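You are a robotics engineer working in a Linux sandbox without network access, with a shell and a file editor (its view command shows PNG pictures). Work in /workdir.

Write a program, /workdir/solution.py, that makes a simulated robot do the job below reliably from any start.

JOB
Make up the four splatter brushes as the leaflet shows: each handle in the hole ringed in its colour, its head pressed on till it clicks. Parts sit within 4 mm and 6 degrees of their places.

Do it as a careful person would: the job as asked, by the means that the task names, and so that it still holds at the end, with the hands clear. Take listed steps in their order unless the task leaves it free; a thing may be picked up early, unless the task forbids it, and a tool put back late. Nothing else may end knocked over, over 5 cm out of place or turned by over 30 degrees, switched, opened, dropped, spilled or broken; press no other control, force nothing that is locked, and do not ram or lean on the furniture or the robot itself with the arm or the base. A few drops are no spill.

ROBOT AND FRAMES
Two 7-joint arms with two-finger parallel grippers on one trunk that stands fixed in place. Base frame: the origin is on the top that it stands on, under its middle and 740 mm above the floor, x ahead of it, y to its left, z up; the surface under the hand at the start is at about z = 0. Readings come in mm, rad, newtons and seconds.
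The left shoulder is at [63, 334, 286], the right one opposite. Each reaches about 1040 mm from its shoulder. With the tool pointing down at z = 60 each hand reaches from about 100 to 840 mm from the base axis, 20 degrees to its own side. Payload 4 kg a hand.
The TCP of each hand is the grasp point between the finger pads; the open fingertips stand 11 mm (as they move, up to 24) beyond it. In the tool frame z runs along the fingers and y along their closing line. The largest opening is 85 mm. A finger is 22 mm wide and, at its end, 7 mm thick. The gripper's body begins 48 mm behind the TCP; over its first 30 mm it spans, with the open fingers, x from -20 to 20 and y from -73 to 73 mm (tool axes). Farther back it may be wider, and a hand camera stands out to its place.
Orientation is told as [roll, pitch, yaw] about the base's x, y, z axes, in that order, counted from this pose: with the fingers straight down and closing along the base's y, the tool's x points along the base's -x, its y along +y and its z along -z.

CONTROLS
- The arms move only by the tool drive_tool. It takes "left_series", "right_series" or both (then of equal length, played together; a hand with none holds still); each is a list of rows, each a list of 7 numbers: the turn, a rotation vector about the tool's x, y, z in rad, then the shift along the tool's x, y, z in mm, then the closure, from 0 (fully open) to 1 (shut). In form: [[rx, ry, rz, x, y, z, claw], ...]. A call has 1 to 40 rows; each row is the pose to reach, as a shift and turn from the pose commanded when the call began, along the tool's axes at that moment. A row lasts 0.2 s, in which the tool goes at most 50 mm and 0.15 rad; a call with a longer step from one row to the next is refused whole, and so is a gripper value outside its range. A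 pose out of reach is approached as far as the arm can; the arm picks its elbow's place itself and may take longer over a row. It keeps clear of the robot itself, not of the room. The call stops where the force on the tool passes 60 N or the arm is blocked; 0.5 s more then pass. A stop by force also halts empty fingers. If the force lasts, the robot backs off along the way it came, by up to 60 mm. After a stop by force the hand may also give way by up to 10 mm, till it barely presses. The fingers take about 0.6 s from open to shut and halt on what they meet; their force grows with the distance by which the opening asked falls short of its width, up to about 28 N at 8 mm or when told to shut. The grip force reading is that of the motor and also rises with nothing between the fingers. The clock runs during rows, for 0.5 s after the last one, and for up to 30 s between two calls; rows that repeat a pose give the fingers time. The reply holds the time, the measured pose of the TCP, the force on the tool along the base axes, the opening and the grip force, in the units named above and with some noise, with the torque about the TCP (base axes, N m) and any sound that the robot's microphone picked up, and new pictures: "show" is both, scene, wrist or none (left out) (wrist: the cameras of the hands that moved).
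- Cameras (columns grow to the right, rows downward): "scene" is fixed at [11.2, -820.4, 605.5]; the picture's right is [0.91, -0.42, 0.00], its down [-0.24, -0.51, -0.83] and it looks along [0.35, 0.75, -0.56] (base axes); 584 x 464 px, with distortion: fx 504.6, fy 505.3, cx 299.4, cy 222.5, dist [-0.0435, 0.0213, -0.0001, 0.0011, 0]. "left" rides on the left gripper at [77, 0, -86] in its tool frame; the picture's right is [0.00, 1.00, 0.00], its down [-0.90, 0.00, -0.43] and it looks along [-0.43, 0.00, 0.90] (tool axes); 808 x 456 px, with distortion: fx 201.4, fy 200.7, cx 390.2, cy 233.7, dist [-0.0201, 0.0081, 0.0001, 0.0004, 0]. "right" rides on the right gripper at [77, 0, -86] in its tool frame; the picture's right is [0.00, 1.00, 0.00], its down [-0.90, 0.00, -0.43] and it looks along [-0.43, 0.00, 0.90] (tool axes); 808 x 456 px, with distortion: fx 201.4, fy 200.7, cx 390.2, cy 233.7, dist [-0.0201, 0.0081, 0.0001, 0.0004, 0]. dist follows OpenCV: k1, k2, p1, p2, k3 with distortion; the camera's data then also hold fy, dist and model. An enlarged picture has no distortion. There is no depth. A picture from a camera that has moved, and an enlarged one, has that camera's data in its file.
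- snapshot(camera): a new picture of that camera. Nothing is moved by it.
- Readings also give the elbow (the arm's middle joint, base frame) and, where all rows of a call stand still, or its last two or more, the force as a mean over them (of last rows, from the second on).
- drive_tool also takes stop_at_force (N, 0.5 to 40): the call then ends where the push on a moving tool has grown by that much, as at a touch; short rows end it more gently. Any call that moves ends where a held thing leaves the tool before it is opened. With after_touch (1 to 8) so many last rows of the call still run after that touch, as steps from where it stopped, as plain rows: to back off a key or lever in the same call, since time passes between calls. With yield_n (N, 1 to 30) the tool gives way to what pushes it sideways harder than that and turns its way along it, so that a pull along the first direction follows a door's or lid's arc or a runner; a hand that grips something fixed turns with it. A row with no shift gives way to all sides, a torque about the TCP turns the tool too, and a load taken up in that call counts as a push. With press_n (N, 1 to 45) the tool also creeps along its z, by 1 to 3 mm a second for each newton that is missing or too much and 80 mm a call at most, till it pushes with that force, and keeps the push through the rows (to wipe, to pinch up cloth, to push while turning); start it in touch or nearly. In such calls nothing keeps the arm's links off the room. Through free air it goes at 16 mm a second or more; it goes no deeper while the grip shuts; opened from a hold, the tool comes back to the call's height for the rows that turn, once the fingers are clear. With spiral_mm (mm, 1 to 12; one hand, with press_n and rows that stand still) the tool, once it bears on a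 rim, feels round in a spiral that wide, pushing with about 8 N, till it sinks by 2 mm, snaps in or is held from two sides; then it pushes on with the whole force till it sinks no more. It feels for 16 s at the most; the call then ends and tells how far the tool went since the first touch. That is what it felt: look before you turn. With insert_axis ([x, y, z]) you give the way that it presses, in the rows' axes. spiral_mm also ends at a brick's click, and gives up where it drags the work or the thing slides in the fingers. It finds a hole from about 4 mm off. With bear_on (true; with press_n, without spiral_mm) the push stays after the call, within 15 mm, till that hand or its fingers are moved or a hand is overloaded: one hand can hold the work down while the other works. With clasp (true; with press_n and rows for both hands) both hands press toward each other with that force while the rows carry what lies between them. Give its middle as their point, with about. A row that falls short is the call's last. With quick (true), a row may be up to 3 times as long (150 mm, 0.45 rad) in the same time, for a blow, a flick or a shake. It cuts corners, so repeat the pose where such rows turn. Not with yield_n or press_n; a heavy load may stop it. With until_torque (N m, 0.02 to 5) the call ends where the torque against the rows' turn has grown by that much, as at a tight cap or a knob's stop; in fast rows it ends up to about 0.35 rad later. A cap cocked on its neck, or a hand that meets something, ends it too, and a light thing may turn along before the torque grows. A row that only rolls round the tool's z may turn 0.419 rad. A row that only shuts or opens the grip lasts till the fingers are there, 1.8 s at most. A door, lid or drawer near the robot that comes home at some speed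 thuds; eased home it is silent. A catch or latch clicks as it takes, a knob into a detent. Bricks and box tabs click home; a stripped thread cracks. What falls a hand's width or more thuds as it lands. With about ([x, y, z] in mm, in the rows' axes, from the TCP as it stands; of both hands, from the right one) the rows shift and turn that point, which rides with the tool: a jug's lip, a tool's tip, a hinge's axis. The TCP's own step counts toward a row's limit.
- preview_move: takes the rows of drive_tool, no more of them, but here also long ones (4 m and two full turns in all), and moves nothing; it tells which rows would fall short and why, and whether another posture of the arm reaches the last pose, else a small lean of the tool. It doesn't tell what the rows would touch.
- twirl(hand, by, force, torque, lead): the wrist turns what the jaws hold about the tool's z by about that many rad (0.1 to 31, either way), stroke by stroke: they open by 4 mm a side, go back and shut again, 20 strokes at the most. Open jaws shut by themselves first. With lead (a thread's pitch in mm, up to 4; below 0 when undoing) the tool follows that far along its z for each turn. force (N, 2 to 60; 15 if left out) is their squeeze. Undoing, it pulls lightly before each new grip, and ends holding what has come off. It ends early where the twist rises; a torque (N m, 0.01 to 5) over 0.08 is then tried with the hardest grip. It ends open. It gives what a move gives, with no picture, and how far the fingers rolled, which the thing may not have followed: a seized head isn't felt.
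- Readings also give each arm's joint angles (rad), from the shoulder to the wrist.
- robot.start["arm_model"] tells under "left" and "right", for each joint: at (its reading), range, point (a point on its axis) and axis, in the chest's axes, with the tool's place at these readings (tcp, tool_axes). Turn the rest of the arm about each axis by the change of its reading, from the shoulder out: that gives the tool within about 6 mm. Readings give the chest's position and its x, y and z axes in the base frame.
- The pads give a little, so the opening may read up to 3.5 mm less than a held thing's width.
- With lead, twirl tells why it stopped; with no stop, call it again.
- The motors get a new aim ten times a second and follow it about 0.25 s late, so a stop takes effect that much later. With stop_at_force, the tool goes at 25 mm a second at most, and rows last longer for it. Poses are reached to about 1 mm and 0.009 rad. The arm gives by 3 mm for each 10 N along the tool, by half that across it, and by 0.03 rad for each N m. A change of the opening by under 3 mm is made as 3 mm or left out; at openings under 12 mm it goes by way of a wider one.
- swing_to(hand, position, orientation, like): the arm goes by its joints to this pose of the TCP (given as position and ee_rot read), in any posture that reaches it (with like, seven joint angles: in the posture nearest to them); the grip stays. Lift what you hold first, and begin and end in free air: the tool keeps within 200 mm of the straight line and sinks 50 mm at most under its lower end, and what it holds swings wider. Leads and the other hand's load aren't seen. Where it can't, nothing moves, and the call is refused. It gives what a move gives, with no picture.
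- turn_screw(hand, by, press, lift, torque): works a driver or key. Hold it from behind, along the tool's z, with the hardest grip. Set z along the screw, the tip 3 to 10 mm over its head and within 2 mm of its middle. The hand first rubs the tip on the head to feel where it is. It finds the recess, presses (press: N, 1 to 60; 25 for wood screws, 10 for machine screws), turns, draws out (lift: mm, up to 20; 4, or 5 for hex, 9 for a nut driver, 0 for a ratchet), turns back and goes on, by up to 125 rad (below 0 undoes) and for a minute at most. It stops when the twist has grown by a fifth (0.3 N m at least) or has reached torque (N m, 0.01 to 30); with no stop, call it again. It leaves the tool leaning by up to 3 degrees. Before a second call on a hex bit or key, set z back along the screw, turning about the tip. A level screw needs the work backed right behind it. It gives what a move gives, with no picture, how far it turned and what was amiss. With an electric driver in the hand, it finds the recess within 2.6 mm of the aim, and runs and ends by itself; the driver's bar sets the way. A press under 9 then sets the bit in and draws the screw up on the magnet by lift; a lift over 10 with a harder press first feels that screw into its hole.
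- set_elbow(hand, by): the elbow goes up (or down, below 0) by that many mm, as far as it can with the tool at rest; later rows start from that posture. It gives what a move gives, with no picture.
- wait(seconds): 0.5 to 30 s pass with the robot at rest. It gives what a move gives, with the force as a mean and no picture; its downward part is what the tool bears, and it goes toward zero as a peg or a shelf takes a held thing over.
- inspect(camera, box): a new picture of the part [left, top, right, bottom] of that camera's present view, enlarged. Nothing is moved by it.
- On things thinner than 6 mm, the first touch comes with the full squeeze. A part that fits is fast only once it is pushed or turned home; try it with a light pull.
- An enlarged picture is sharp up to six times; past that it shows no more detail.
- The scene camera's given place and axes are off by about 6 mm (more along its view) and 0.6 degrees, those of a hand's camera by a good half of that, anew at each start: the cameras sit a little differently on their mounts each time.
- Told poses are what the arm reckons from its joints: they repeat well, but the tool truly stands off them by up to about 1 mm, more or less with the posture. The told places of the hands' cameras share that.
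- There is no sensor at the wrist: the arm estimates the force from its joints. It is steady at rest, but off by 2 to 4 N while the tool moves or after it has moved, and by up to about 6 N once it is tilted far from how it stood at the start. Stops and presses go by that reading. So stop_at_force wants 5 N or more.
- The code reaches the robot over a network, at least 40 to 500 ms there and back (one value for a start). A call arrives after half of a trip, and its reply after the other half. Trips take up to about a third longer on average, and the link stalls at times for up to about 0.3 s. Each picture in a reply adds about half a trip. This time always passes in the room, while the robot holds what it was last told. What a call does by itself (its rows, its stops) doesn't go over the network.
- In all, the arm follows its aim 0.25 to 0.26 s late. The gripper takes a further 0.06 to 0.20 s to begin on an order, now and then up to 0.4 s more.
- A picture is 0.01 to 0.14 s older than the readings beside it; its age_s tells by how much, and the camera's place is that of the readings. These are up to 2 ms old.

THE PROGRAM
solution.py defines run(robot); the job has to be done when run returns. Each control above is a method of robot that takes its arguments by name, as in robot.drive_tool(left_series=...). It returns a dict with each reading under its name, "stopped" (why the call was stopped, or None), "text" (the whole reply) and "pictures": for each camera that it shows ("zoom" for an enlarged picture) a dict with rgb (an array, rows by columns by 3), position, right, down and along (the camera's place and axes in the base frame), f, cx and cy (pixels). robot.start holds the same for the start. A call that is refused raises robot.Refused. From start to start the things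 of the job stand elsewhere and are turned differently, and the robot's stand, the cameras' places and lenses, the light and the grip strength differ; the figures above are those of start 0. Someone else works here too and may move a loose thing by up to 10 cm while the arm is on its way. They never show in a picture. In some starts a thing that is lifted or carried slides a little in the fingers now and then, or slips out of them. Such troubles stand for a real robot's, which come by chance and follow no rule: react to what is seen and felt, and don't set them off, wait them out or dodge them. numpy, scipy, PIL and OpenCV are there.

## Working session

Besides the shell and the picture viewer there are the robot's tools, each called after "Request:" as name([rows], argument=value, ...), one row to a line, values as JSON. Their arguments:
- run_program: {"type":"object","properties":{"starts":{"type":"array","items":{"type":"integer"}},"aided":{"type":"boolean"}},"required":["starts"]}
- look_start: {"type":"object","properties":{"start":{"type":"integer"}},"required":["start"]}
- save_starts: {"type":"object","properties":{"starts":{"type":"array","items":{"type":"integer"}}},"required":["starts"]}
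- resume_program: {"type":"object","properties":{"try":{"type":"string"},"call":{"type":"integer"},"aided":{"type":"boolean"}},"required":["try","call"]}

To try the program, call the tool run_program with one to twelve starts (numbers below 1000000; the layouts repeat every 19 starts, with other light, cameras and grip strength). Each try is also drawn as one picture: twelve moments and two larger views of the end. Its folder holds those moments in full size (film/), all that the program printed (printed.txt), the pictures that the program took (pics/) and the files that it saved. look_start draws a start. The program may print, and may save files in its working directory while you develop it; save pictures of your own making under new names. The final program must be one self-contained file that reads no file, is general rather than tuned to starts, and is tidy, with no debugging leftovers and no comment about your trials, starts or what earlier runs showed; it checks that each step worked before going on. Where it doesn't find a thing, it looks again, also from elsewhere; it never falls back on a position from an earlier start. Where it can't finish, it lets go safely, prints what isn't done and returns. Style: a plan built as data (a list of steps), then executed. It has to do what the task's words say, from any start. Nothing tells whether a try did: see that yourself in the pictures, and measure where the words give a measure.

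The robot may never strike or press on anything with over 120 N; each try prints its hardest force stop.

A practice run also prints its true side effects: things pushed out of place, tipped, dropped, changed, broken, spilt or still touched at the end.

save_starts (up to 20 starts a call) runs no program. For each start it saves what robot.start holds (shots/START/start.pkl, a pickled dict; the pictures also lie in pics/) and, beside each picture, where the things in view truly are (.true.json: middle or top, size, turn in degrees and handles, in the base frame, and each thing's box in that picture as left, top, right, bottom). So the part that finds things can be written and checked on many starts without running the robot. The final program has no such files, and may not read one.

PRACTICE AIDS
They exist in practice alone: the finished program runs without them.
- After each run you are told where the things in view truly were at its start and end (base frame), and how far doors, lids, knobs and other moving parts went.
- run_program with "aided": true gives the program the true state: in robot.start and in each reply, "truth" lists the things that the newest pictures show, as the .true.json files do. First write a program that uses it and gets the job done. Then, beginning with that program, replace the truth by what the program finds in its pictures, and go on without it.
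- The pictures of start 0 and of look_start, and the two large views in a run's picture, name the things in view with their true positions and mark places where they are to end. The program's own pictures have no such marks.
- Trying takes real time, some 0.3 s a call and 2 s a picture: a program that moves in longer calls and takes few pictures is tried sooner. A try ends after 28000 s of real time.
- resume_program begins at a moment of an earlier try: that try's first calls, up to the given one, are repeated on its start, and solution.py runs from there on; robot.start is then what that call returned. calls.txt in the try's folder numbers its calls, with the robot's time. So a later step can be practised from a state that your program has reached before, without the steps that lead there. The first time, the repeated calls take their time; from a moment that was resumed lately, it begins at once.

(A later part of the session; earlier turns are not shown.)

Request:
run_program(starts=[0,1,2,3], aided=true)

```text
start 0: the program ran to its end; ended at 1352 s after 527 calls; force stops 0; side effects: none; picture: runs/030_start0/film.png
truly, at the start (base frame, mm): brush stand middle [359.0, -95.0, 26.0], turned 77.0 degrees; red brush handle middle [415.0, 154.0, 25.0], turned 158.0 degrees; blue brush handle middle [318.0, 192.0, 25.0], turned 158.0 degrees; black brush handle middle [463.0, 135.0, 25.0], turned 158.0 degrees; yellow brush handle middle [366.0, 173.0, 25.0], turned 158.0 degrees; flat brush head middle [316.0, -303.0, 7.0], turned -123.0 degrees; stencil brush head middle [388.0, -374.0, 17.0], turned 150.0 degrees; fan brush head middle [497.0, -367.0, 13.0], turned 83.0 degrees; round brush head middle [316.0, -464.0, 7.0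], turned 139.0 degrees; brush head board middle [405.0, -382.0, 9.0], turned -64.0 degrees; brush leaflet middle [652.0, -36.0, 133.0], turned -93.0 degrees; handle board middle [390.0, 163.0, 13.0], turned -112.0 degrees
truly, at the end (base frame, mm): brush stand middle [359.0, -95.0, 26.0], turned 77.0 degrees; red brush handle middle [339.0, -182.0, 74.0], turned -5.0 degrees; blue brush handle middle [353.0, -124.0, 74.0], turned -126.0 degrees; black brush handle middle [366.0, -66.0, 74.0], turned -144.0 degrees; yellow brush handle middle [380.0, -7.0, 74.0], turned -117.0 degrees; flat brush head middle [339.0, -182.0, 143.0], turned -102.0 degrees; stencil brush head middle [352.0, -124.0, 141.0], turned 176.0 degrees; fan brush head middle [366.0, -66.0, 143.0], turned -103.0 degrees; round brush head middle [380.0, -7.0, 145.0], turned -112.0 degrees; pink silk middle [113.0, 659.0, 17.0], its own corners [[138.0, 721.0, 0.0], [152.0, 591.0, 0.0], [43.0, 559.0, 0.0], [46.0, 772.0, 2.0]], 43% lying open
[457] REFUSED swing_to it found no way there; nothing moved {'hand': array('right', dtype='<U5'), 'position': array([ 582.58, -412.55,  127.21]), 'orientation': array([ 0.5 ,  0.36, -1.97]), 'like': array([-0.71,  0.59, -0.54,  2.08,  1.38,  0.  ,  0.03])} from [-0.56  0.67 -0.72  2.13  1.41  0.73 -0.15] [494.5, -437.1, 82.4]
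[526] All four brushes are made up.
[526] END 526 calls 124 pics 1351.5 s; cpu 94

start 1: the program ran to its end; ended at 745 s after 243 calls; force stops 0; side effects: none; picture: runs/030_start1/film.png
truly, at the start (base frame, mm): brush stand middle [200.0, 101.0, 26.0], turned 126.0 degrees; red brush handle middle [292.0, 386.0, 25.0], turned 158.0 degrees; blue brush handle middle [196.0, 425.0, 25.0], turned 158.0 degrees; black brush handle middle [341.0, 367.0, 25.0], turned 158.0 degrees; yellow brush handle middle [244.0, 406.0, 25.0], turned 158.0 degrees; flat brush head middle [198.0, -88.0, 10.0], turned -152.0 degrees; stencil brush head middle [252.0, -232.0, 17.0], turned -57.0 degrees; fan brush head middle [200.0, -174.0, 13.0], turned -39.0 degrees; round brush head middle [414.0, -214.0, 7.0], turned -168.0 degrees; brush leaflet middle [549.0, 13.0, 133.0], turned -88.0 degrees; brush head board middle [285.0, -182.0, 9.0], turned -98.0 degrees; handle board middle [267.0, 396.0, 13.0], turned -112.0 degrees
truly, at the end (base frame, mm): brush stand middle [200.0, 101.0, 26.0], turned 126.0 degrees; red brush handle middle [253.0, 28.0, 74.0], turned 128.0 degrees; blue brush handle middle [196.0, 425.0, 25.0], turned 158.0 degrees; black brush handle middle [341.0, 367.0, 25.0], turned 158.0 degrees; yellow brush handle middle [244.0, 406.0, 25.0], turned 158.0 degrees; flat brush head middle [198.0, -88.0, 10.0], turned -152.0 degrees; stencil brush head middle [252.0, -232.0, 17.0], turned -57.0 degrees; fan brush head middle [200.0, -174.0, 13.0], turned -39.0 degrees; round brush head middle [414.0, -214.0, 7.0], turned -168.0 degrees
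: array([-0.22,  0.64, -2.07]), 'like': array([ 1.28,  0.82, -0.17,  1.53,  0.57,  0.15, -0.75])} from [ 1.25  0.65  0.02  1.51  0.58  0.36 -0.34] [348.8, 316.8, 205.9]
[160] Trouble while trying to stand the blue handle in its hole: the swing was refused: it found no way there; nothing moved
[179] Trouble while trying to stand the blue handle in its hole: the right hand cannot get there
[202] REFUSED swing_to it found no way there; nothing moved {'hand': array('right', dtype='<U5'), 'position': array([189.67, 386.1 , 114.06]), 'orientation': array([-0.22,  0.65, -2.08]), 'like': array([ 1.31,  0.82, -0.11,  1.52,  0.43,  0.12, -0.64])} from [1.28 0.48 0.28 1.49 0.47 0.55 0.15] [464.1, 213.9, 316.4]
[203] REFUSED swing_to it found no way there; nothing moved {'hand': array('right', dtype='<U5'), 'position': array([189.67, 386.1 , 114.06]), 'orientation': array([-0.22,  0.65, -2.08]), 'like': array([ 1.31,  0.82, -0.11,  1.52,  0.43,  0.12, -0.64])} from [ 1.3   0.65  0.09  1.51  0.45  0.34 -0.24] [339.8, 323.7, 208.3]
[203] Trouble while trying to stand the blue handle in its hole: the swing was refused: it found no way there; nothing moved
[224] REFUSED swing_to it found no way there; nothing moved {'hand': array('right', dtype='<U5'), 'position': array([189.63, 386.02, 114.47]), 'orientation': array([-0.22,  0.66, -2.08]), 'like': array([ 1.31,  0.82, -0.11,  1.53,  0.47,  0.12, -0.68])} from [1.26 0.5  0.29 1.49 0.47 0.53 0.14] [475.7, 209.3, 310.7]
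[225] REFUSED swing_to it found no way there; nothing moved {'hand': array('right', dtype='<U5'), 'position': array([189.63, 386.02, 114.47]), 'orientation': array([-0.22,  0.66, -2.08]), 'like': array([ 1.31,  0.82, -0.11,  1.53,  0.47,  0.12, -0.68])} from [ 1.28  0.66  0.08  1.51  0.47  0.33 -0.27] [348.2, 322.4, 205.7]
[225] Trouble while trying to stand the blue handle in its hole: the swing was refused: it found no way there; nothing moved
[233] Not done: stand the blue handle in its hole
[233] Not done: stand the black handle in its hole
[233] Not done: stand the yellow handle in its hole
[233] Not done: press the flat head onto the red handle
[233] Not done: press the stencil head onto the blue handle
[233] Not done: press the fan head onto the black handle
[233] Not done: press the round head onto the yellow handle
[233] Not done: check the flat brush once more
[233] Not done: check the stencil brush once more
[233] Not done: check the fan brush once more
[233] END 233 calls 53 pics 744.9 s; cpu 85

start 2: the program ran to its end; ended at 1160 s after 485 calls; force stops 0; side effects: none; picture: runs/030_start2/film.png
truly, at the start (base frame, mm): brush stand middle [296.0, 37.0, 26.0], turned 162.0 degrees; red brush handle middle [422.0, 378.0, 25.0], turned 174.0 degrees; blue brush handle middle [318.0, 388.0, 25.0], turned 174.0 degrees; black brush handle middle [473.0, 373.0, 25.0], turned 174.0 degrees; yellow brush handle middle [370.0, 383.0, 25.0], turned 174.0 degrees; flat brush head middle [384.0, -228.0, 13.0], turned 58.0 degrees; stencil brush head middle [307.0, -102.0, 17.0], turned 63.0 degrees; fan brush head middle [314.0, -173.0, 14.0], turned -102.0 degrees; round brush head middle [488.0, -142.0, 9.0], turned -49.0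 degrees; handle board middle [395.0, 380.0, 13.0], turned -96.0 degrees; brush head board middle [385.0, -155.0, 9.0], turned -90.0 degrees; brush leaflet middle [633.0, 88.0, 133.0], turned -89.0 degrees
truly, at the end (base frame, mm): brush stand middle [296.0, 37.0, 26.0], turned 162.0 degrees; red brush handle middle [382.0, 9.0, 74.0], turned 16.0 degrees; blue brush handle middle [325.0, 28.0, 74.0], turned 19.0 degrees; black brush handle middle [319.0, 186.0, 10.0], turned 88.0 degrees; yellow brush handle middle [210.0, 65.0, 74.0], turned 35.0 degrees; flat brush head middle [381.0, 9.0, 143.0], turned 161.0 degrees; stencil brush head middle [325.0, 28.0, 141.0], turned -19.0 degrees; fan brush head middle [389.0, 186.0, 15.0], turned 2.0 degrees; round brush head middle [488.0, -141.0, 9.0], turned -49.0 degrees
dle: the fan head does not go onto its handle
[422] REFUSED swing_to it found no way there; nothing moved {'hand': array('right', dtype='<U5'), 'position': array([545.95, 238.99, 811.97]), 'orientation': array([ 1.88, -0.75, -0.99]), 'like': array([ 1.32,  0.37,  0.69,  1.05,  1.31, -0.07,  0.78])} from [ 1.3   0.46  0.65  0.95  1.67 -0.5   0.36] [437.7, 359.2, 742.5]
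[422] Trouble while trying to press the fan head onto the black handle: the swing was refused: it found no way there; nothing moved
[431] Trouble while trying to press the fan head onto the black handle: the right hand was stopped: stopped in row 3 (right hand): the force on the tool changed by as much as was asked; the commanded pose now lies on the row's line, as far along as the tool got
[441] Trouble while trying to press the fan head onto the black handle: the right hand was stopped: stopped in row 3 (right hand): the force on the tool changed by as much as was asked; the commanded pose now lies on the row's line, as far along as the tool got
[446] REFUSED swing_to it found no way there; nothing moved {'hand': array('right', dtype='<U5'), 'position': array([601.48, 175.75, 813.6 ]), 'orientation': array([ 1.9 , -0.85, -1.13]), 'like': array([ 1.36,  0.4 ,  0.99,  1.08,  1.43, -0.19,  0.63])} from [ 1.28  0.55  1.02  0.94  1.89 -0.82  0.03] [549.0, 278.6, 628.6]
[448] REFUSED swing_to it found no way there; nothing moved {'hand': array('right', dtype='<U5'), 'position': array([646.94, -16.24, 768.89]), 'orientation': array([ 1.62, -0.78, -1.46]), 'like': array([1.45, 0.25, 0.96, 1.21, 0.97, 0.44, 1.23])} from [ 1.33  0.38  0.92  1.07  1.45 -0.16  0.65] [601.7, 175.8, 813.7]
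[458] Trouble while trying to press the fan head onto the black handle: the right hand was stopped: stopped in row 2 (right hand): the force on the tool changed by as much as was asked; the commanded pose now lies on the row's line, as far along as the tool got
[466] Trouble while trying to press the fan head onto the black handle: the right hand was stopped: stopped in row 3 (right hand): the force on the tool changed by as much as was asked; the commanded pose now lies on the row's line, as far along as the tool got
[481] Not done: press the fan head onto the black handle
[481] Not done: press the round head onto the yellow handle
[481] Not done: check the flat brush once more
[481] Not done: check the stencil brush once more
[481] Not done: check the fan brush once more
[481] END 481 calls 113 pics 1160.3 s; cpu 93

start 3: the program ran to its end; ended at 1775 s after 702 calls; force stops 0; side effects: none; picture: runs/030_start3/film.png
truly, at the start (base frame, mm): brush stand middle [302.0, 90.0, 26.0], turned -144.0 degrees; red brush handle middle [446.0, 369.0, 25.0], turned -169.0 degrees; blue brush handle middle [344.0, 349.0, 25.0], turned -169.0 degrees; black brush handle middle [497.0, 378.0, 25.0], turned -169.0 degrees; yellow brush handle middle [395.0, 359.0, 25.0], turned -169.0 degrees; flat brush head middle [406.0, -64.0, 9.0], turned -81.0 degrees; stencil brush head middle [388.0, -130.0, 17.0], turned -135.0 degrees; fan brush head middle [458.0, -111.0, 15.0], turned -179.0 degrees; round brush head middle [283.0, -180.0, 10.0], turned -40.0 degrees; handle board middle [420.0, 363.0, 13.0], turned -79.0 degrees; brush head board middle [385.0, -155.0, 9.0], turned -90.0 degrees; brush leaflet middle [655.0, 31.0, 133.0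], turned -88.0 degrees
truly, at the end (base frame, mm): brush stand middle [302.0, 90.0, 26.0], turned -144.0 degrees; red brush handle middle [375.0, 142.0, 74.0], turned 35.0 degrees; blue brush handle middle [326.0, 107.0, 74.0], turned 39.0 degrees; black brush handle middle [278.0, 72.0, 74.0], turned 35.0 degrees; yellow brush handle middle [229.0, 37.0, 74.0], turned 36.0 degrees; flat brush head middle [375.0, 142.0, 143.0], turned 35.0 degrees; stencil brush head middle [326.0, 107.0, 141.0], turned -72.0 degrees; fan brush head middle [278.0, 72.0, 143.0], turned -145.0 degrees; round brush head middle [229.0, 37.0, 145.0], turned 101.0 degrees
[215]    STOPPED 215 swing_to stopped (right hand): the held thing left the tool; the commanded pose is now the measured one
[215] Trouble while trying to press the flat head onto the red handle: the swing was stopped: stopped (right hand): the held thing left the tool; the commanded pose is now the measured one
[267]    STOPPED 267 drive_tool stopped in row 4 (right hand): the held thing left the tool; the commanded pose is now the measured one
[267] Trouble while trying to press the flat head onto the red handle: the right hand was stopped: stopped in row 4 (right hand): the held thing left the tool; the commanded pose is now the measured one
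[347]    STOPPED 347 swing_to stopped (right hand): the held thing left the tool; the commanded pose is now the measured one
[347] Trouble while trying to press the flat head onto the red handle: the swing was stopped: stopped (right hand): the held thing left the tool; the commanded pose is now the measured one
[516]    STOPPED 516 swing_to stopped (right hand): the held thing left the tool; the commanded pose is now the measured one
[516] Trouble while trying to press the fan head onto the black handle: the swing was stopped: stopped (right hand): the held thing left the tool; the commanded pose is now the measured one
[702] All four brushes are made up.
[702] END 702 calls 193 pics 1775.1 s; cpu 178
```

```bash
cd /workdir && ls runs/030_start1; grep -v "^   slide" runs/030_start1/log.txt | cut -c1-230 | head -30; echo; grep -v "^   slide" runs/030_start2/log.txt | cut -c1-230 | tail -62
```

```text
calls.txt
data.pkl
film
film.png
log.txt
pics
printed.txt
solution.py
[18 p6 48s] calibrated stand 0.0 at [199.3 101.5  -0.4] tilt 0.0 yaw 125.6 err [-0.7  0.5] true tilt 0 yaw 126.0
[41 p13 118s] calibrated stand 0.0 at [199.5 101.5  -0. ] tilt 0.0 yaw 125.6 err [-0.5  0.5] true tilt 0 yaw 126.0
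[46 p15 128s] follow stand [0.73 0.73 0.88] at [198.7 101.5   0. ] tilt 0.0 yaw 125.7 err [-1.3  0.5] true tilt 0 yaw 126.0
[54 p17 153s] examine red [0.53 1.   1.  ] at [292.3 386.8  25.7] tilt 90.3 yaw -21.5 err [0.3 0.8 0.7] true tilt 90 yaw 158.0
[62 p18 176s] pregrasp red [ 0.53 -1.    0.4  28.    0.16 -0.03  0.17] at [292.3 386.5  25.7] tilt 90.3 yaw -21.5 err [0.3 0.5 0.7] true tilt 90 yaw 158.0
[64 p18 181s] shut red [14.  -0.6 -1.2  0.8] at [292.3 386.5  25.7] tilt 90.3 yaw -21.5 err [0.3 0.5 0.7] true tilt 90 yaw 159.0
[69 p19 193s] gauge red [ 0.78  0.79 -2.07  0.3   2.23 -1.43] at [251.   29.8 131.7] tilt 1.5 yaw -135.2 err [-0.   0.8 -0.3] true tilt 0 yaw 129.0
[71 p19 199s] insert red [-0.61 -2.1  -1.2   7.5 ] at [251.6  29.3  73.1] tilt 0.1 yaw -135.7 err [-0.4  1.3  0.1] true tilt 0 yaw 128.0
[87 p22 242s] upright red 0.31 at [252.9  28.8  74.4] tilt 0.5 yaw -135.6 err [-0.1  0.8  0.4] true tilt 0 yaw 128.0
[92 p24 256s] examine blue [0.49 1.   1.  ] at [195.5 424.9  26.3] tilt 90.9 yaw -21.9 err [-0.5 -0.1  1.3] true tilt 90 yaw 158.0
Trouble while trying to stand the blue handle in its hole: the right hand cannot get there
[102 p27 298s] follow stand [0.58 0.58 0.84] at [198.6 101.3   0.1] tilt 0.0 yaw 125.6 err [-1.4  0.3] true tilt 0 yaw 126.0
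[111 p29 326s] examine blue [0.51 1.   1.  ] at [194.6 424.8  24.5] tilt 89.3 yaw -21.3 err [-1.4 -0.2 -0.5] true tilt 90 yaw 158.0
REFUSED swing_to it found no way there; nothing moved {'hand': array('right', dtype='<U5'), 'position': array([189.24, 387.04, 114.3 ]), 'orientation': array([-0.22,  0.64, -2.08]), 'like': array([ 1.28,  0.83, -0.17,  1.5 ,  0.52
REFUSED swing_to it found no way there; nothing moved {'hand': array('right', dtype='<U5'), 'position': array([189.24, 387.04, 114.3 ]), 'orientation': array([-0.22,  0.64, -2.08]), 'like': array([ 1.28,  0.83, -0.17,  1.5 ,  0.52
Trouble while trying to stand the blue handle in its hole: the swing was refused: it found no way there; nothing moved
[128 p32 382s] follow stand [0.56 0.56 0.85] at [198.6 101.7   0. ] tilt 0.0 yaw 125.6 err [-1.4  0.7] true tilt 0 yaw 126.0
[134 p34 408s] examine blue [0.53 1.   1.  ] at [194.9 424.9  24.8] tilt 89.4 yaw -21.4 err [-1.1 -0.1 -0.2] true tilt 90 yaw 158.0
REFUSED swing_to it found no way there; nothing moved {'hand': array('right', dtype='<U5'), 'position': array([186.88, 380.53, 114.59]), 'orientation': array([-0.22,  0.64, -2.08]), 'like': array([ 1.34,  0.81, -0.07,  1.54,  0.17
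REFUSED swing_to it found no way there; nothing moved {'hand': array('right', dtype='<U5'), 'position': array([186.88, 380.53, 114.59]), 'orientation': array([-0.22,  0.64, -2.08]), 'like': array([ 1.34,  0.81, -0.07,  1.54,  0.17
Trouble while trying to stand the blue handle in its hole: the swing was refused: it found no way there; nothing moved
[148 p36 456s] follow stand [0.46 0.46 1.09] at [198.4 101.2   0. ] tilt 0.0 yaw 125.7 err [-1.6  0.2] true tilt 0 yaw 126.0
[154 p38 481s] examine blue [0.49 1.   1.  ] at [194.9 424.5  24.5] tilt 89.2 yaw -21.2 err [-1.1 -0.5 -0.5] true tilt 90 yaw 158.0
REFUSED swing_to it found no way there; nothing moved {'hand': array('right', dtype='<U5'), 'position': array([187.15, 380.31, 114.4 ]), 'orientation': array([-0.22,  0.64, -2.07]), 'like': array([ 1.28,  0.82, -0.17,  1.53,  0.57
REFUSED swing_to it found no way there; nothing moved {'hand': array('right', dtype='<U5'), 'position': array([187.15, 380.31, 114.4 ]), 'orientation': array([-0.22,  0.64, -2.07]), 'like': array([ 1.28,  0.82, -0.17,  1.53,  0.57
Trouble while trying to stand the blue handle in its hole: the swing was refused: it found no way there; nothing moved
[171 p41 535s] follow stand [0.46 0.47 0.9 ] at [198.7 101.6   0.1] tilt 0.0 yaw 125.7 err [-1.3  0.6] true tilt 0 yaw 126.0
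[177 p43 561s] examine blue [0.52 1.   1.  ] at [194.8 424.9  24.3] tilt 88.4 yaw -21.0 err [-1.2 -0.1 -0.7] true tilt 90 yaw 158.0
Trouble while trying to stand the blue handle in its hole: the right hand cannot get there
[188 p46 589s] follow stand [0.42 0.43 1.58] at [197.9 101.3  -0.1] tilt 0.0 yaw 125.6 err [-2.1  0.3] true tilt 0 yaw 126.0

[255 p67 657s] press flat [ 1.   4.   5.  -0.5 -1.2  8.9] at [383.6   8.5 142.8] tilt 0.6 yaw 161.2 err [ 0.6 -0.5 -0.2] true tilt 0 yaw 161.0
[266 p70 681s] upright flat 0.31 at [381.5   8.8 142.9] tilt 0.5 yaw 162.5 err [ 0.5 -0.2 -0.1] true tilt 1 yaw 161.0
[273 p73 699s] spot stencil [0.39 0.3  0.18] at [ 307.  -102.2   16.8] tilt 91.2 yaw -170.3 err [ 0.  -0.2 -0.2] true tilt 91 yaw 63.0
[276 p74 711s] pregrasp stencil [ 0.39 -1.    4.35 28.   -0.33  0.15 -0.35] at [ 307.4 -102.5   17. ] tilt 91.2 yaw -170.3 err [ 0.4 -0.5 -0. ] true tilt 91 yaw 63.0
[278 p74 715s] shut stencil [16.8  1.6 -1.8  0.6] at [ 307.4 -102.5   17. ] tilt 91.2 yaw -170.3 err [ 0.4 -0.5 -0. ] true tilt 91 yaw 72.0
[285 p75 733s] gauge stencil [ 0.41  0.42 -0.09  0.14  0.26 -0.1 ] at [ 510.8 -318.8   75.4] tilt 0.1 yaw 179.8 err [ 0.8  0.2 -1.6] true tilt 0 yaw -90.0
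[287 p75 739s] down stencil [-1.67 -2.6  -0.7   1.2 ] at [ 509.9 -320.    24.1] tilt 0.1 yaw 179.4 err [-0.1  0.  -1.9] true tilt 0 yaw -91.0
[300 p78 769s] upright stencil 0.37 at [ 510.8 -319.9   25.6] tilt 0.3 yaw 179.3 err [ 0.8  0.1 -0.4] true tilt 0 yaw -92.0
[304 p79 784s] pregrasp stencil [ 0.42 -1.    0.   32.    0.12 -0.1   0.05] at [ 510.7 -319.8   25.7] tilt 0.3 yaw 179.3 err [ 0.7  0.2 -0.3] true tilt 0 yaw -92.0
[306 p79 788s] shut stencil [18.5 -0.5 -1.9 -0.3] at [ 510.7 -319.8   25.7] tilt 0.3 yaw 179.3 err [ 0.7 -0.8 -0.3] true tilt 1 yaw -92.0
[312 p80 799s] gauge stencil [ 0.47  0.46  0.48  0.16 -0.65 -0.  ] at [324.   28.6 174.4] tilt 0.5 yaw -108.7 err [0.  0.6 0.4] true tilt 1 yaw -20.0
[312 p80 799s] spigot blue [0.29 0.54 0.82 0.02] at [324.5  28.6  73.6] tilt 0.5 yaw 113.3 err [ 0.5  0.6 -0.4] true tilt 0 yaw 18.0
[314 p80 804s] mount stencil [ 5.29 -0.9  -0.8   1.3 ] at [324.8  29.5 146.3] tilt 0.3 yaw -108.7 err [0.8 0.5 0.3] true tilt 0 yaw -20.0
[318 p80 810s] press stencil [ 1.   4.  18.5 -1.1 -2.  10.1] at [324.8  29.9 141.2] tilt 0.2 yaw -108.5 err [0.8 0.9 0.2] true tilt 0 yaw -19.0
[330 p83 835s] upright stencil 0.28 at [325.5  28.2 140.7] tilt 0.8 yaw -108.7 err [ 0.5  0.2 -0.3] true tilt 1 yaw -19.0
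[337 p86 853s] spot fan [0.42 0.23] at [ 315.7 -173.2   14.4] tilt 102.4 yaw -103.1 err [ 1.7 -0.2  0.4] true tilt 102 yaw -102.0
[345 p87 882s] pregrasp fan [ 0.29  1.    0.8  28.    0.24  0.08  0.11] at [ 315.6 -173.4   14.4] tilt 102.4 yaw -103.3 err [ 1.6 -0.4  0.4] true tilt 102 yaw -102.0
[348 p87 888s] shut fan [17.2 -2.4  1.9  1.9] at [ 315.6 -173.4   14.4] tilt 102.4 yaw -103.3 err [ 1.6 -0.4  0.4] true tilt 102 yaw -101.0
[354 p88 903s] gauge fan [ 0.29  0.27  0.16 -0.12 -0.01 -0.06] at [450.2 119.2  77.7] tilt 0.2 yaw -0.1 err [ 0.2  0.2 -1.3] true tilt 1 yaw -8.0
[356 p88 908s] down fan [-0.83 -2.4   0.3   2.1 ] at [449.7 119.1  26.8] tilt 0.2 yaw -0.1 err [-0.3  0.1 -1.2] true tilt 0 yaw -8.0
[372 p91 946s] upright fan 0.35 at [450.7 119.5  27.1] tilt 0.2 yaw -4.1 err [ 0.7  0.5 -0.9] true tilt 0 yaw -8.0
[375 p92 954s] pregrasp fan [ 0.39 -1.    0.   28.   -0.02  0.16  0.07] at [450.7 119.7  27.2] tilt 0.2 yaw -4.3 err [ 0.7  0.7 -0.8] true tilt 0 yaw -8.0
[377 p92 958s] shut fan [ 4.  -0.8 -1.4  2.5] at [450.7 119.7  27.2] tilt 0.2 yaw -4.3 err [ 0.7  0.7 -0.8] true tilt 1 yaw -3.0
[381 p93 966s] gauge fan [ 0.47  0.45  0.37 -0.51  0.41 -0.71] at [267.1  47.2 174.8] tilt 1.0 yaw -18.7 err [-0.9  1.2  1.8] true tilt 1 yaw -18.0
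[381 p93 966s] spigot black [0.35 0.35 0.39 0.03] at [267.5  47.5  73.5] tilt 0.2 yaw 135.1 err [ 0.5  0.5 -0.5] true tilt 0 yaw 37.0
[383 p93 971s] mount fan [ 7.55 -1.6  -1.5   0.6 ] at [268.9  48.4 150.3] tilt 0.2 yaw -18.6 err [-0.1  0.4  2.3] true tilt 1 yaw -18.0
[385 p94 972s] gauge fan [ 0.47  0.41  0.01 -0.13 -0.04 -0.14] at [267.5  47.8 175.1] tilt 0.1 yaw -18.5 err [-0.5  0.8  2.1] true tilt 1 yaw -18.0
[385 p94 972s] spigot black [ 0.26 -1.99  0.66 -0.01] at [265.6  47.9  73.5] tilt 0.3 yaw 135.1 err [ -2.4   0.9 -24.5] true tilt 0 yaw 37.0
[387 p94 976s] mount fan [ 7.7 -0.6 -0.6  0.1] at [266.4  48.7 150.4] tilt 0.3 yaw -18.6 err [-0.6  0.7  2.4] true tilt 1 yaw -18.0
[389 p95 977s] gauge fan [ 0.47  0.4   0.02 -0.01 -0.06 -0.02] at [265.5  48.1 174.6] tilt 0.3 yaw -18.5 err [-0.5  1.1  2.6] true tilt 1 yaw -18.0
[389 p95 977s] spigot black [ 0.24 -2.05  0.87 -0.01] at [263.8  48.8  73.5] tilt 0.2 yaw 135.1 err [ -3.2   1.8 -23.5] true tilt 1 yaw 37.0
[391 p95 982s] mount fan [ 7.97  0.   -0.1   0.3 ] at [264.5  50.  150.7] tilt 0.2 yaw -18.6 err [-0.5  1.   1.7] true tilt 1 yaw -18.0
Trouble while trying to press the fan head onto the black handle: the fan head does not go onto its handle
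[399 p98 995s] follow stand [0.38 0.38 1.68] at [297.5  37.2  -0. ] tilt 0.0 yaw 162.1 err [1.5 0.2] true tilt 0 yaw 162.0
[403 p99 1007s] gauge fan [ 0.49  0.41 -0.01 -0.12 -0.07 -0.01] at [268.3  46.1 174.3] tilt 0.2 yaw 161.1 err [2.3 0.1 2.3] true tilt 0 yaw 161.0
[403 p99 1007s] spigot black [ 0.19  3.78 -2.33 -0.01] at [267.1  46.7  73.4] tilt 0.3 yaw 135.1 err [  0.1   0.7 -23.6] true tilt 1 yaw -143.0
[406 p99 1011s] mount fan [11.26 -1.4  -1.6   0.1 ] at [268.   47.4 153.9] tilt 0.1 yaw 161.4 err [2.  0.4 4.9] true tilt 1 yaw 162.0
[408 p100 1012s] gauge fan [ 0.45  0.47  0.92 -0.22  1.34 -0.18] at [268.   46.6 173.4] tilt 0.4 yaw 161.4 err [ 3.  -0.4  4.4] true tilt 1 yaw 162.0
[408 p100 1012s] spigot black [ 0.22  1.82  0.05 -0.01] at [268.8  46.9  73.4] tilt 0.5 yaw 135.1 err [  2.8  -0.1 -20.6] true tilt 1 yaw -142.0
[410 p100 1016s] mount fan [ 9.95  0.1  -0.1  -0.1 ] at [268.7  47.6 152.6] tilt 0.4 yaw 161.4 err [ 2.7 -0.4  4.6] true tilt 1 yaw 162.0
[412 p101 1017s] gauge fan [ 0.5   0.48 -0.28  0.03  0.63 -0.09] at [268.8  46.  174.3] tilt 0.4 yaw 161.4 err [ 2.8 -0.   4.3] true tilt 1 yaw 162.0
[412 p101 1017s] spigot black [ 0.24  0.5  -1.    0.  ] at [269.4  46.   73.4] tilt 0.5 yaw 135.1 err [  2.4   0.  -22.6] true tilt 1 yaw -143.0
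[414 p101 1021s] mount fan [ 9.32 -2.1  -0.3   1.8 ] at [270.1  45.6 152. ] tilt 0.4 yaw 161.4 err [ 3.1 -0.4  4. ] true tilt 1 yaw 162.0
Trouble while trying to press the fan head onto the black handle: the fan head does not go onto its handle
REFUSED swing_to it found no way there; nothing moved {'hand': array('right', dtype='<U5'), 'position': array([545.95, 238.99, 811.97]), 'orientation': array([ 1.88, -0.75, -0.99]), 'like': array([ 1.32,  0.37,  0.69,  1.05,  1.31
Trouble while trying to press the fan head onto the black handle: the swing was refused: it found no way there; nothing moved
[429 p104 1053s] follow stand [0.4  0.4  2.36] at [298.2  37.9  -0.1] tilt 0.0 yaw 162.1 err [2.2 0.9] true tilt 0 yaw 162.0
Trouble while trying to press the fan head onto the black handle: the right hand was stopped: stopped in row 3 (right hand): the force on the tool changed by as much as was asked; the commanded pose now lies on the row's line, as 
[439 p107 1076s] follow stand [0.36 0.36 2.52] at [298.3  37.4  -0.1] tilt 0.0 yaw 162.0 err [2.3 0.4] true tilt 0 yaw 162.0
Trouble while trying to press the fan head onto the black handle: the right hand was stopped: stopped in row 3 (right hand): the force on the tool changed by as much as was asked; the commanded pose now lies on the row's line, as 
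REFUSED swing_to it found no way there; nothing moved {'hand': array('right', dtype='<U5'), 'position': array([601.48, 175.75, 813.6 ]), 'orientation': array([ 1.9 , -0.85, -1.13]), 'like': array([ 1.36,  0.4 ,  0.99,  1.08,  1.43
REFUSED swing_to it found no way there; nothing moved {'hand': array('right', dtype='<U5'), 'position': array([646.94, -16.24, 768.89]), 'orientation': array([ 1.62, -0.78, -1.46]), 'like': array([1.45, 0.25, 0.96, 1.21, 0.97, 0.4
[456 p110 1110s] follow stand [0.35 0.35 1.42] at [296.3  37.7  -0. ] tilt 0.0 yaw 162.0 err [0.3 0.7] true tilt 0 yaw 162.0
Trouble while trying to press the fan head onto the black handle: the right hand was stopped: stopped in row 2 (right hand): the force on the tool changed by as much as was asked; the commanded pose now lies on the row's line, as 
[464 p112 1128s] follow stand [0.4  0.4  1.51] at [297.2  36.9  -0. ] tilt 0.0 yaw 162.0 err [ 1.2 -0.1] true tilt 0 yaw 162.0
Trouble while trying to press the fan head onto the black handle: the right hand was stopped: stopped in row 3 (right hand): the force on the tool changed by as much as was asked; the commanded pose now lies on the row's line, as 
Not done: press the fan head onto the black handle
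Not done: press the round head onto the yellow handle
Not done: check the flat brush once more
Not done: check the stencil brush once more
Not done: check the fan brush once more
END 481 calls 113 pics 1160.3 s; cpu 93
```

```bash
cd /workdir && grep -v "^   slide" runs/030_start3/log.txt | cut -c1-210 | sed -n 22,140p
```

```text
[135 p37 353s] upright black 0.26 at [278.2  71.5  73.6] tilt 0.4 yaw 134.8 err [ 0.2 -0.5 -0.4] true tilt 0 yaw 35.0
[140 p39 365s] examine yellow [0.49 1.   1.  ] at [396.1 359.4  24.8] tilt 89.2 yaw 10.3 err [ 0.1  0.4 -0.2] true tilt 90 yaw -169.0
[144 p40 381s] pregrasp yellow [ 0.51  1.    0.4  28.    0.56  0.05  0.28] at [396.8 359.2  24.8] tilt 89.2 yaw 10.4 err [ 0.8  0.2 -0.2] true tilt 90 yaw -169.0
[146 p40 385s] shut yellow [13.6 -0.5 -0.6  2.2] at [396.8 359.2  24.8] tilt 89.2 yaw 10.4 err [ 0.8  0.2 -0.2] true tilt 90 yaw -169.0
[152 p41 402s] gauge yellow [ 0.65  0.63 -0.34  0.09  0.53 -0.36] at [229.6  38.  131.6] tilt 0.5 yaw 134.9 err [ 0.6  0.  -0.4] true tilt 1 yaw 36.0
[154 p41 407s] insert yellow [ 0.03 -0.8  -0.9   9.4 ] at [230.8  37.3  73.6] tilt 0.1 yaw 135.0 err [0.8 0.3 0.6] true tilt 1 yaw 36.0
[166 p44 435s] upright yellow 0.25 at [229.5  36.   73.8] tilt 0.9 yaw 135.1 err [ 0.5 -1.  -0.2] true tilt 0 yaw 36.0
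[176 p46 450s] follow stand [0.38 0.38 1.58] at [301.2  89.5   0. ] tilt 0.0 yaw -144.6 err [-0.8 -0.5] true tilt 0 yaw -144.0
[183 p49 471s] spot round [-0.12  0.18  0.25  0.46] at [ 282.8 -179.6    9.7] tilt 88.0 yaw 134.6 err [-0.2  0.4 -0.3] true tilt 88 yaw -40.0
[189 p52 492s] spot fan [0.05 0.3  0.4  0.27] at [ 459.  -111.4   14.2] tilt 102.4 yaw 6.5 err [ 1.  -0.4 -0.8] true tilt 102 yaw -179.0
[195 p55 512s] spot stencil [-0.09  0.37  0.28  0.18] at [ 388.  -129.5   17.1] tilt 90.9 yaw -46.0 err [-0.   0.5  0.1] true tilt 91 yaw -135.0
[201 p58 533s] spot flat [ 0.35 -0.28 -0.13 -0.24] at [406.2 -63.9   9.3] tilt 89.1 yaw -80.5 err [0.2 0.1 0.3] true tilt 89 yaw -81.0
[207 p61 553s] spot flat [ 0.34 -0.37 -0.16 -0.33] at [405.8 -63.6   9.2] tilt 89.2 yaw -82.1 err [-0.2  0.4  0.2] true tilt 89 yaw -81.0
[211 p62 572s] pregrasp flat [ 0.38 -1.    6.19 23.    0.23 -0.16 -0.03] at [405.9 -63.9   9.3] tilt 89.2 yaw -82.1 err [-0.1  0.1  0.3] true tilt 89 yaw -81.0
[213 p62 576s] shut flat [16.7 -1.1 -0.5  0.4] at [405.9 -63.9   9.3] tilt 89.2 yaw -82.1 err [-0.1  0.1  0.3] true tilt 89 yaw -81.0
   swing 215 right [ 503.19 -230.43  128.64] [ 0.09  0.58 -0.45  1.82  0.68  0.89  1.55] dq 0.30
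   STOPPED 215 swing_to stopped (right hand): the held thing left the tool; the commanded pose is now the measured one
Trouble while trying to press the flat head onto the red handle: the swing was stopped: stopped (right hand): the held thing left the tool; the commanded pose is now the measured one
[226 p65 600s] follow stand [0.57 0.57 1.46] at [301.4  90.1   0. ] tilt 0.0 yaw -144.5 err [-0.6  0.1] true tilt 0 yaw -144.0
[233 p68 610s] follow stand [0.47 0.47 1.7 ] at [301.2  89.5   0.1] tilt 0.0 yaw -144.4 err [-0.8 -0.5] true tilt 0 yaw -144.0
[239 p71 629s] spot flat [0.37 0.19 0.29 0.18] at [ 454.  -167.3   15. ] tilt 98.8 yaw -112.3 err [-0.  -0.3  0. ] true tilt 99 yaw -112.0
[245 p74 650s] spot stencil [-0.7   0.05 -0.03 -0.1 ] at [ 591.6 -501.1   61.8] tilt 91.7 yaw -0.4 err [ 203.6 -371.1   44.8] true tilt 91 yaw -135.0
[252 p77 674s] spot stencil [-0.74  0.   -0.08 -0.1 ] at [  64.4 -517.5   57.2] tilt 98.9 yaw -1.9 err [-323.6 -387.5   40.2] true tilt 91 yaw -135.0
[260 p80 699s] spot flat [0.34 0.2  0.22 0.15] at [ 454.3 -167.3   15.4] tilt 98.6 yaw -112.7 err [ 0.3 -0.3  0.4] true tilt 99 yaw -112.0
[264 p81 710s] pregrasp flat [ 0.43 -1.    0.   28.   -0.04  0.01  0.48] at [ 453.9 -167.1   15.3] tilt 98.6 yaw -112.7 err [-0.1 -0.1  0.3] true tilt 99 yaw -112.0
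[266 p81 714s] shut flat [17.3  0.7 -0.1 -0.2] at [ 453.9 -167.1   15.3] tilt 98.6 yaw -112.7 err [-0.1 -0.1  0.3] true tilt 98 yaw -112.0
   STOPPED 267 drive_tool stopped in row 4 (right hand): the held thing left the tool; the commanded pose is now the measured one
Trouble while trying to press the flat head onto the red handle: the right hand was stopped: stopped in row 4 (right hand): the held thing left the tool; the commanded pose is now the measured one
[279 p84 736s] follow stand [0.44 0.44 1.35] at [301.5  89.4   0.1] tilt 0.0 yaw -144.5 err [-0.5 -0.6] true tilt 0 yaw -144.0
[286 p87 748s] follow stand [0.45 0.46 1.25] at [301.5  89.6  -0.1] tilt 0.0 yaw -144.6 err [-0.5 -0.4] true tilt 0 yaw -144.0
[292 p90 766s] spot flat [0.39 0.25 0.31 0.2 ] at [ 455.5 -168.2   15.3] tilt 99.0 yaw -115.7 err [ 0.5 -0.2  0.3] true tilt 99 yaw -115.0
[301 p93 792s] spot round [-0.44  0.1  -0.54  0.11] at [209.3  65.2  11.7] tilt 86.0 yaw 125.7 err [-73.7 245.2   1.7] true tilt 88 yaw -40.0
[307 p96 814s] spot stencil [-0.45  0.11 -0.91 -0.83] at [346.1 163.1  11.4] tilt 91.3 yaw -54.7 err [-41.9 293.1  -5.6] true tilt 91 yaw -135.0
[314 p99 835s] spot flat [0.43 0.19 0.29 0.17] at [ 455.9 -168.2   15.2] tilt 98.7 yaw -115.9 err [ 0.9 -0.2  0.2] true tilt 99 yaw -115.0
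[318 p100 849s] pregrasp flat [ 0.41 -1.    0.26 28.   -0.13  0.06  0.27] at [ 455.7 -168.    15.3] tilt 98.7 yaw -115.8 err [0.7 0.  0.3] true tilt 99 yaw -115.0
[320 p100 853s] shut flat [17.3  0.5 -0.4 -0.5] at [ 455.7 -168.    15.3] tilt 98.7 yaw -115.8 err [0.7 0.  0.3] true tilt 98 yaw -115.0
[325 p101 870s] gauge flat [ 0.42  0.41  0.26 -0.01 -0.2   0.15] at [ 510.3 -319.    78. ] tilt 0.6 yaw 0.0 err [-0.7  1.  -0. ] true tilt 1 yaw -3.0
[327 p101 875s] down flat [ 0.32  0.   -1.5  -1.5 ] at [ 510.5 -318.9   28. ] tilt 0.2 yaw 0.0 err [-0.5  0.1  0. ] true tilt 0 yaw -3.0
[340 p104 902s] upright flat 0.33 at [ 512.  -318.1   27.6] tilt 0.5 yaw -2.1 err [ 0.  -0.1 -0.4] true tilt 0 yaw -4.0
[343 p105 909s] pregrasp flat [ 0.33 -1.    0.   28.    0.01  0.39  0.06] at [ 512.1 -317.7   27.7] tilt 0.5 yaw -2.1 err [ 0.1  0.3 -0.3] true tilt 0 yaw -4.0
[345 p105 913s] shut flat [ 5.1  0.3 -1.   1.3] at [ 512.1 -317.7   27.7] tilt 0.5 yaw -2.1 err [ 0.1  0.3 -0.3] true tilt 0 yaw -3.0
   STOPPED 347 swing_to stopped (right hand): the held thing left the tool; the commanded pose is now the measured one
Trouble while trying to press the flat head onto the red handle: the swing was stopped: stopped (right hand): the held thing left the tool; the commanded pose is now the measured one
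[356 p107 934s] follow stand [0.38 0.38 2.2 ] at [300.7  89.4  -0. ] tilt 0.0 yaw -144.5 err [-1.3 -0.6] true tilt 0 yaw -144.0
[361 p109 943s] follow stand [0.4  0.4  2.16] at [300.6  89.6   0. ] tilt 0.0 yaw -144.6 err [-1.4 -0.4] true tilt 0 yaw -144.0
[367 p112 963s] spot flat [0.27 0.02 0.11 0.05] at [ 532.3 -230.    27.1] tilt 0.7 yaw 10.8 err [ 0.3 -0.  -0.9] true tilt 0 yaw 5.0
[373 p115 985s] upright flat 0.33 at [ 532.3 -230.3   27.4] tilt 0.3 yaw 11.6 err [ 0.3 -0.3 -0.6] true tilt 0 yaw 5.0
[376 p116 991s] pregrasp flat [ 0.29 -1.    0.   28.    0.04 -0.01  0.06] at [ 532.3 -230.3   27.5] tilt 0.3 yaw 11.3 err [ 0.3 -0.3 -0.5] true tilt 0 yaw 5.0
[378 p116 995s] shut flat [ 4.8  1.1 -1.1  0.9] at [ 532.3 -230.3   27.5] tilt 0.3 yaw 11.3 err [-0.7  0.7 -0.5] true tilt 1 yaw 11.0
[383 p117 1004s] gauge flat [ 0.37  0.36  0.09  0.18 -0.56  0.79] at [376.1 142.1 175.2] tilt 0.8 yaw 35.2 err [0.1 0.1 0.2] true tilt 0 yaw 35.0
[383 p117 1004s] spigot red [ 0.33 -0.31 -0.33  0.01] at [375.7 142.   73.5] tilt 0.6 yaw 135.0 err [-0.3 -0.  -0.5] true tilt 0 yaw 35.0
[385 p117 1009s] mount flat [ 6.05  0.9  -2.8   1.4 ] at [374.9 142.  149. ] tilt 0.4 yaw 35.2 err [-0.1 -0.  -0. ] true tilt 0 yaw 35.0
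[391 p117 1017s] press flat [ 1.   6.   4.8  0.1 -0.8 13.6] at [375.9 143.9 143.1] tilt 0.5 yaw 35.3 err [-0.1 -0.1  0.1] true tilt 1 yaw 35.0
[402 p120 1040s] upright flat 0.32 at [375.2 142.1 142.6] tilt 0.8 yaw 39.4 err [ 0.2  0.1 -0.4] true tilt 1 yaw 35.0
[408 p123 1058s] spot stencil [0.33 0.27 0.17] at [ 388.1 -129.7   17. ] tilt 90.7 yaw -45.3 err [0.1 0.3 0. ] true tilt 91 yaw -135.0
[416 p124 1087s] pregrasp stencil [ 0.28  1.    0.   28.    0.4   0.3  -1.21] at [ 389.2 -129.1   17.3] tilt 90.7 yaw -45.4 err [1.2 0.9 0.3] true tilt 91 yaw -135.0
[418 p124 1091s] shut stencil [18.4 -2.3 -0.2  3.7] at [ 389.2 -129.1   17.3] tilt 90.7 yaw -45.4 err [ 1.2  0.9 -0.7] true tilt 91 yaw -54.0
[423 p125 1108s] gauge stencil [ 0.35  0.34  0.11  0.25 -1.39 -0.03] at [429.6  18.6  76.6] tilt 0.9 yaw 135.1 err [ 0.6 -1.4 -0.4] true tilt 2 yaw -141.0
[425 p125 1114s] down stencil [-0.44 -0.4   2.8   6.4 ] at [429.5  19.1  25.2] tilt 0.3 yaw 135.1 err [-0.5 -0.9 -0.8] true tilt 0 yaw -141.0
[444 p128 1151s] upright stencil 0.28 at [429.5  19.1  25.8] tilt 0.3 yaw 135.1 err [-0.5  0.1 -0.2] true tilt 0 yaw -141.0
[447 p129 1157s] pregrasp stencil [ 0.38 -1.    0.   32.   -0.22  0.02  0.03] at [429.7  18.9  25.9] tilt 0.3 yaw 135.1 err [-0.3 -0.1 -0.1] true tilt 0 yaw -141.0
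[449 p129 1161s] shut stencil [18.4  0.  -1.3  0.6] at [429.7  18.9  25.9] tilt 0.3 yaw 135.1 err [-0.3 -0.1 -0.1] true tilt 1 yaw -141.0
[454 p130 1172s] gauge stencil [ 0.35  0.35 -0.07  0.13 -0.1  -0.09] at [326.8 106.9 173. ] tilt 0.1 yaw -144.6 err [ 0.8 -0.1 -0. ] true tilt 0 yaw -72.0
[454 p130 1172s] spigot blue [ 0.27 -0.06  0.39  0.02] at [327.2 107.3  73.5] tilt 1.0 yaw 134.2 err [ 1.2  0.3 -0.5] true tilt 0 yaw 39.0
[456 p130 1176s] mount stencil [ 4.91  0.1  -1.2   0.8 ] at [325.9 108.3 145.8] tilt 0.2 yaw -144.6 err [-0.1  0.3 -0.2] true tilt 0 yaw -72.0
[461 p130 1183s] press stencil [ 1.   5.  17.7  0.1 -0.1  9.3] at [326.5 108.4 140.4] tilt 0.3 yaw -144.6 err [ 0.5  0.4 -0.6] true tilt 0 yaw -72.0
[475 p133 1214s] upright stencil 0.34 at [326.6 107.4 141. ] tilt 0.5 yaw -144.6 err [ 0.6  0.4 -0. ] true tilt 0 yaw -72.0
[482 p136 1232s] spot fan [0.38 0.26] at [ 459.  -111.1   14.6] tilt 102.1 yaw -179.4 err [ 1.  -0.1 -0.4] true tilt 102 yaw -179.0
[486 p137 1248s] pregrasp fan [ 0.31 -1.    0.85 28.    0.05  0.1  -0.04] at [ 459.  -111.1   14.7] tilt 102.1 yaw -179.6 err [ 1.  -0.1 -0.3] true tilt 102 yaw -179.0
[488 p137 1252s] shut fan [16.7 -0.4 -1.2  0.3] at [ 459.  -111.1   14.7] tilt 102.1 yaw -179.6 err [-0.   0.9 -1.3] true tilt 95 yaw 178.0
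[493 p138 1270s] gauge fan [ 0.25  0.3  -2.09 -0.21  5.62  5.5 ] at [ 511.  -401.1   72.9] tilt 5.7 yaw -0.1 err [ 1.  -1.1 -4.1] true tilt 8 yaw -3.0
[495 p138 1276s] down fan [-3.39  0.7  -1.8  -2.3 ] at [ 511.1 -400.8   24.4] tilt 0.7 yaw -0.2 err [ 0.1 -0.8 -3.6] true tilt 2 yaw -4.0
[509 p141 1306s] upright fan 0.31 at [ 512.7 -400.9   27.4] tilt 0.9 yaw -3.1 err [ 0.7  0.1 -0.6] true tilt 0 yaw -4.0
[512 p142 1311s] pregrasp fan [ 0.33 -1.    0.   28.    0.14  0.19  0.05] at [ 512.9 -400.7   27.4] tilt 0.9 yaw -3.2 err [ 0.9  0.3 -0.6] true tilt 0 yaw -4.0
[514 p142 1315s] shut fan [ 4.1 -0.2 -1.1  1.5] at [ 512.9 -400.7   27.4] tilt 0.9 yaw -3.2 err [ 0.9  0.3 -0.6] true tilt 0 yaw -3.0
   STOPPED 516 swing_to stopped (right hand): the held thing left the tool; the commanded pose is now the measured one
Trouble while trying to press the fan head onto the black handle: the swing was stopped: stopped (right hand): the held thing left the tool; the commanded pose is now the measured one
[527 p145 1336s] follow stand [0.56 0.56 1.05] at [301.8  89.9   0.1] tilt 0.0 yaw -144.5 err [-0.2 -0.1] true tilt 0 yaw -144.0
[534 p148 1346s] follow stand [0.53 0.53 1.4 ] at [301.5  89.7   0.1] tilt 0.0 yaw -144.5 err [-0.5 -0.3] true tilt 0 yaw -144.0
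[540 p151 1366s] spot fan [0.39 0.23] at [ 534.5 -289.4    7.6] tilt 96.5 yaw 4.9 err [0.5 0.6 0.6] true tilt 96 yaw 4.0
[546 p154 1385s] spot round [-0.06 -0.03] at [ 617.5 -507.3   30.4] tilt 9.2 yaw -0.1 err [ 335.5 -327.3   21.4] true tilt 88 yaw -40.0
[553 p157 1408s] spot fan [-0.03 -0.1 ] at [  64.9 -520.7   55.2] tilt 91.3 yaw -1.4 err [-469.1 -230.7   48.2] true tilt 96 yaw 4.0
[561 p160 1431s] spot fan [0.41 0.26] at [ 534.7 -289.4    7.4] tilt 96.6 yaw 3.1 err [0.7 0.6 0.4] true tilt 96 yaw 4.0
[567 p161 1450s] pregrasp fan [ 0.34 -1.    0.8  28.   -0.17  0.11  0.12] at [ 534.7 -289.6    7.4] tilt 96.6 yaw 3.6 err [0.7 0.4 0.4] true tilt 96 yaw 4.0
[569 p161 1454s] shut fan [17.3  0.2 -0.6 -0.4] at [ 534.7 -289.6    7.4] tilt 96.6 yaw 3.6 err [ 0.7 -0.6 -0.6] true tilt 95 yaw 5.0
[574 p162 1472s] gauge fan [ 0.36  0.34 -0.47  0.43  0.32  1.76] at [ 509.8 -320.3   76.5] tilt 1.7 yaw -179.8 err [ 0.8 -0.3 -0.5] true tilt 2 yaw 176.0
[576 p162 1478s] down fan [ 0.19 -2.4   0.6  -0.2 ] at [ 509.6 -319.9   27.9] tilt 0.3 yaw -179.7 err [ 0.6 -0.9 -0.1] true tilt 1 yaw 177.0
[588 p165 1504s] upright fan 0.32 at [ 510.  -318.7   27.4] tilt 0.7 yaw 177.1 err [-0.   0.3 -0.6] true tilt 0 yaw 177.0
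[591 p166 1512s] pregrasp fan [ 0.33 -1.    0.   28.   -0.26  0.15  0.01] at [ 510.2 -318.8   27.5] tilt 0.7 yaw 177.2 err [ 0.2  0.2 -0.5] true tilt 0 yaw 177.0
[593 p166 1516s] shut fan [ 4.1  0.4 -1.  -0.5] at [ 510.2 -318.8   27.5] tilt 0.7 yaw 177.2 err [ 0.2 -0.8 -0.5] true tilt 1 yaw 177.0
[598 p167 1526s] gauge fan [ 0.45  0.46  0.08 -0.08 -0.57  0.04] at [277.8  72.6 175.6] tilt 0.4 yaw -144.7 err [-0.2  0.6 -0.4] true tilt 1 yaw -145.0
[598 p167 1526s] spigot black [0.3  0.06 0.4  0.02] at [278.3  71.9  73.7] tilt 0.3 yaw 134.8 err [ 0.3 -0.1 -0.3] true tilt 0 yaw 35.0
[600 p167 1531s] mount fan [ 5.11  0.3  -0.6   1.5 ] at [278.1  72.9 148. ] tilt 0.5 yaw -144.8 err [ 0.1 -0.1  0. ] true tilt 1 yaw -145.0
[605 p167 1538s] press fan [ 1.   5.   4.1  0.  -1.3 12.8] at [278.4  73.4 142.6] tilt 0.4 yaw -144.9 err [ 0.4  0.4 -0.4] true tilt 0 yaw -145.0
[616 p170 1564s] upright fan 0.37 at [277.6  72.4 142.4] tilt 0.1 yaw -141.4 err [-0.4  0.4 -0.6] true tilt 0 yaw -145.0
[623 p173 1582s] spot round [0.37] at [ 282.8 -179.8    9.7] tilt 88.3 yaw 134.9 err [0.8 0.2 0.7] true tilt 88 yaw -40.0
[626 p174 1592s] pregrasp round [ 0.38 -1.    0.   28.    0.06  0.04  0.09] at [ 282.8 -179.7    9.7] tilt 88.3 yaw 134.7 err [0.8 0.3 0.7] true tilt 88 yaw -40.0
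[628 p174 1596s] shut round [17.3 -0.1 -0.4 -0.1] at [ 282.8 -179.7    9.7] tilt 88.3 yaw 134.7 err [-0.2  0.3 -0.3] true tilt 88 yaw -39.0
[633 p175 1611s] gauge round [ 0.33  0.29 -0.4   0.21  0.09  0.28] at [ 510.3 -319.6   79. ] tilt 0.4 yaw 0.2 err [0.3 0.4 0. ] true tilt 1 yaw -114.0
[635 p175 1617s] down round [-0.26  0.9  -1.2  -1.8 ] at [ 510.6 -319.2   29.2] tilt 0.2 yaw -0.0 err [-0.4  0.8 -0.8] true tilt 1 yaw -114.0
[647 p178 1643s] upright round 0.37 at [ 510.8 -319.5   29.6] tilt 0.1 yaw -0.0 err [ 0.8  0.5 -0.4] true tilt 0 yaw -114.0
[651 p179 1660s] pregrasp round [ 0.39 -1.    0.   28.    0.06  0.19  0.07] at [ 510.9 -319.3   29.7] tilt 0.1 yaw -0.0 err [ 0.9  0.7 -0.3] true tilt 0 yaw -114.0
[653 p179 1664s] shut round [ 9.9  0.  -0.9  2.2] at [ 510.9 -319.3   29.7] tilt 0.1 yaw -0.0 err [ 0.9  0.7 -0.3] true tilt 1 yaw -114.0
[659 p180 1678s] gauge round [ 0.49  0.49  0.48  0.5  -0.23  0.26] at [229.4  37.2 177.7] tilt 0.7 yaw -144.9 err [0.4 0.2 0.7] true tilt 1 yaw 101.0
[659 p180 1678s] spigot yellow [ 0.29 -0.41  0.4   0.01] at [229.   36.5  73.8] tilt 0.8 yaw 135.1 err [-0.  -0.5 -0.2] true tilt 0 yaw 36.0
[662 p180 1683s] mount round [ 4.63 -0.1  -0.9   2.1 ] at [228.8  37.5 149.6] tilt 0.0 yaw -145.0 err [-0.2 -0.5  0.6] true tilt 1 yaw 101.0
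[666 p180 1689s] press round [ 1.   4.   9.9  1.4 -0.9  8.9] at [229.7  38.6 144.6] tilt 0.4 yaw -144.9 err [ 0.7 -0.4  0.6] true tilt 1 yaw 101.0
[677 p183 1715s] upright round 0.33 at [229.1  37.1 144.6] tilt 0.5 yaw -144.9 err [ 0.1  0.1 -0.4] true tilt 0 yaw 101.0
[683 p186 1732s] upright flat 0.32 at [375.  142.2 142.4] tilt 0.5 yaw 41.4 err [ 0.   0.2 -0.6] true tilt 0 yaw 35.0
[691 p189 1749s] upright stencil 0.28 at [326.4 107.5 140.1] tilt 0.1 yaw -144.7 err [ 0.4  0.5 -0.9] true tilt 0 yaw -72.0
[698 p192 1766s] upright fan 0.34 at [277.7  72.5 142.3] tilt 0.1 yaw -141.5 err [-0.3  0.5 -0.7] true tilt 0 yaw -145.0
All four brushes are made up.
END 702 calls 193 pics 1775.1 s; cpu 178
```

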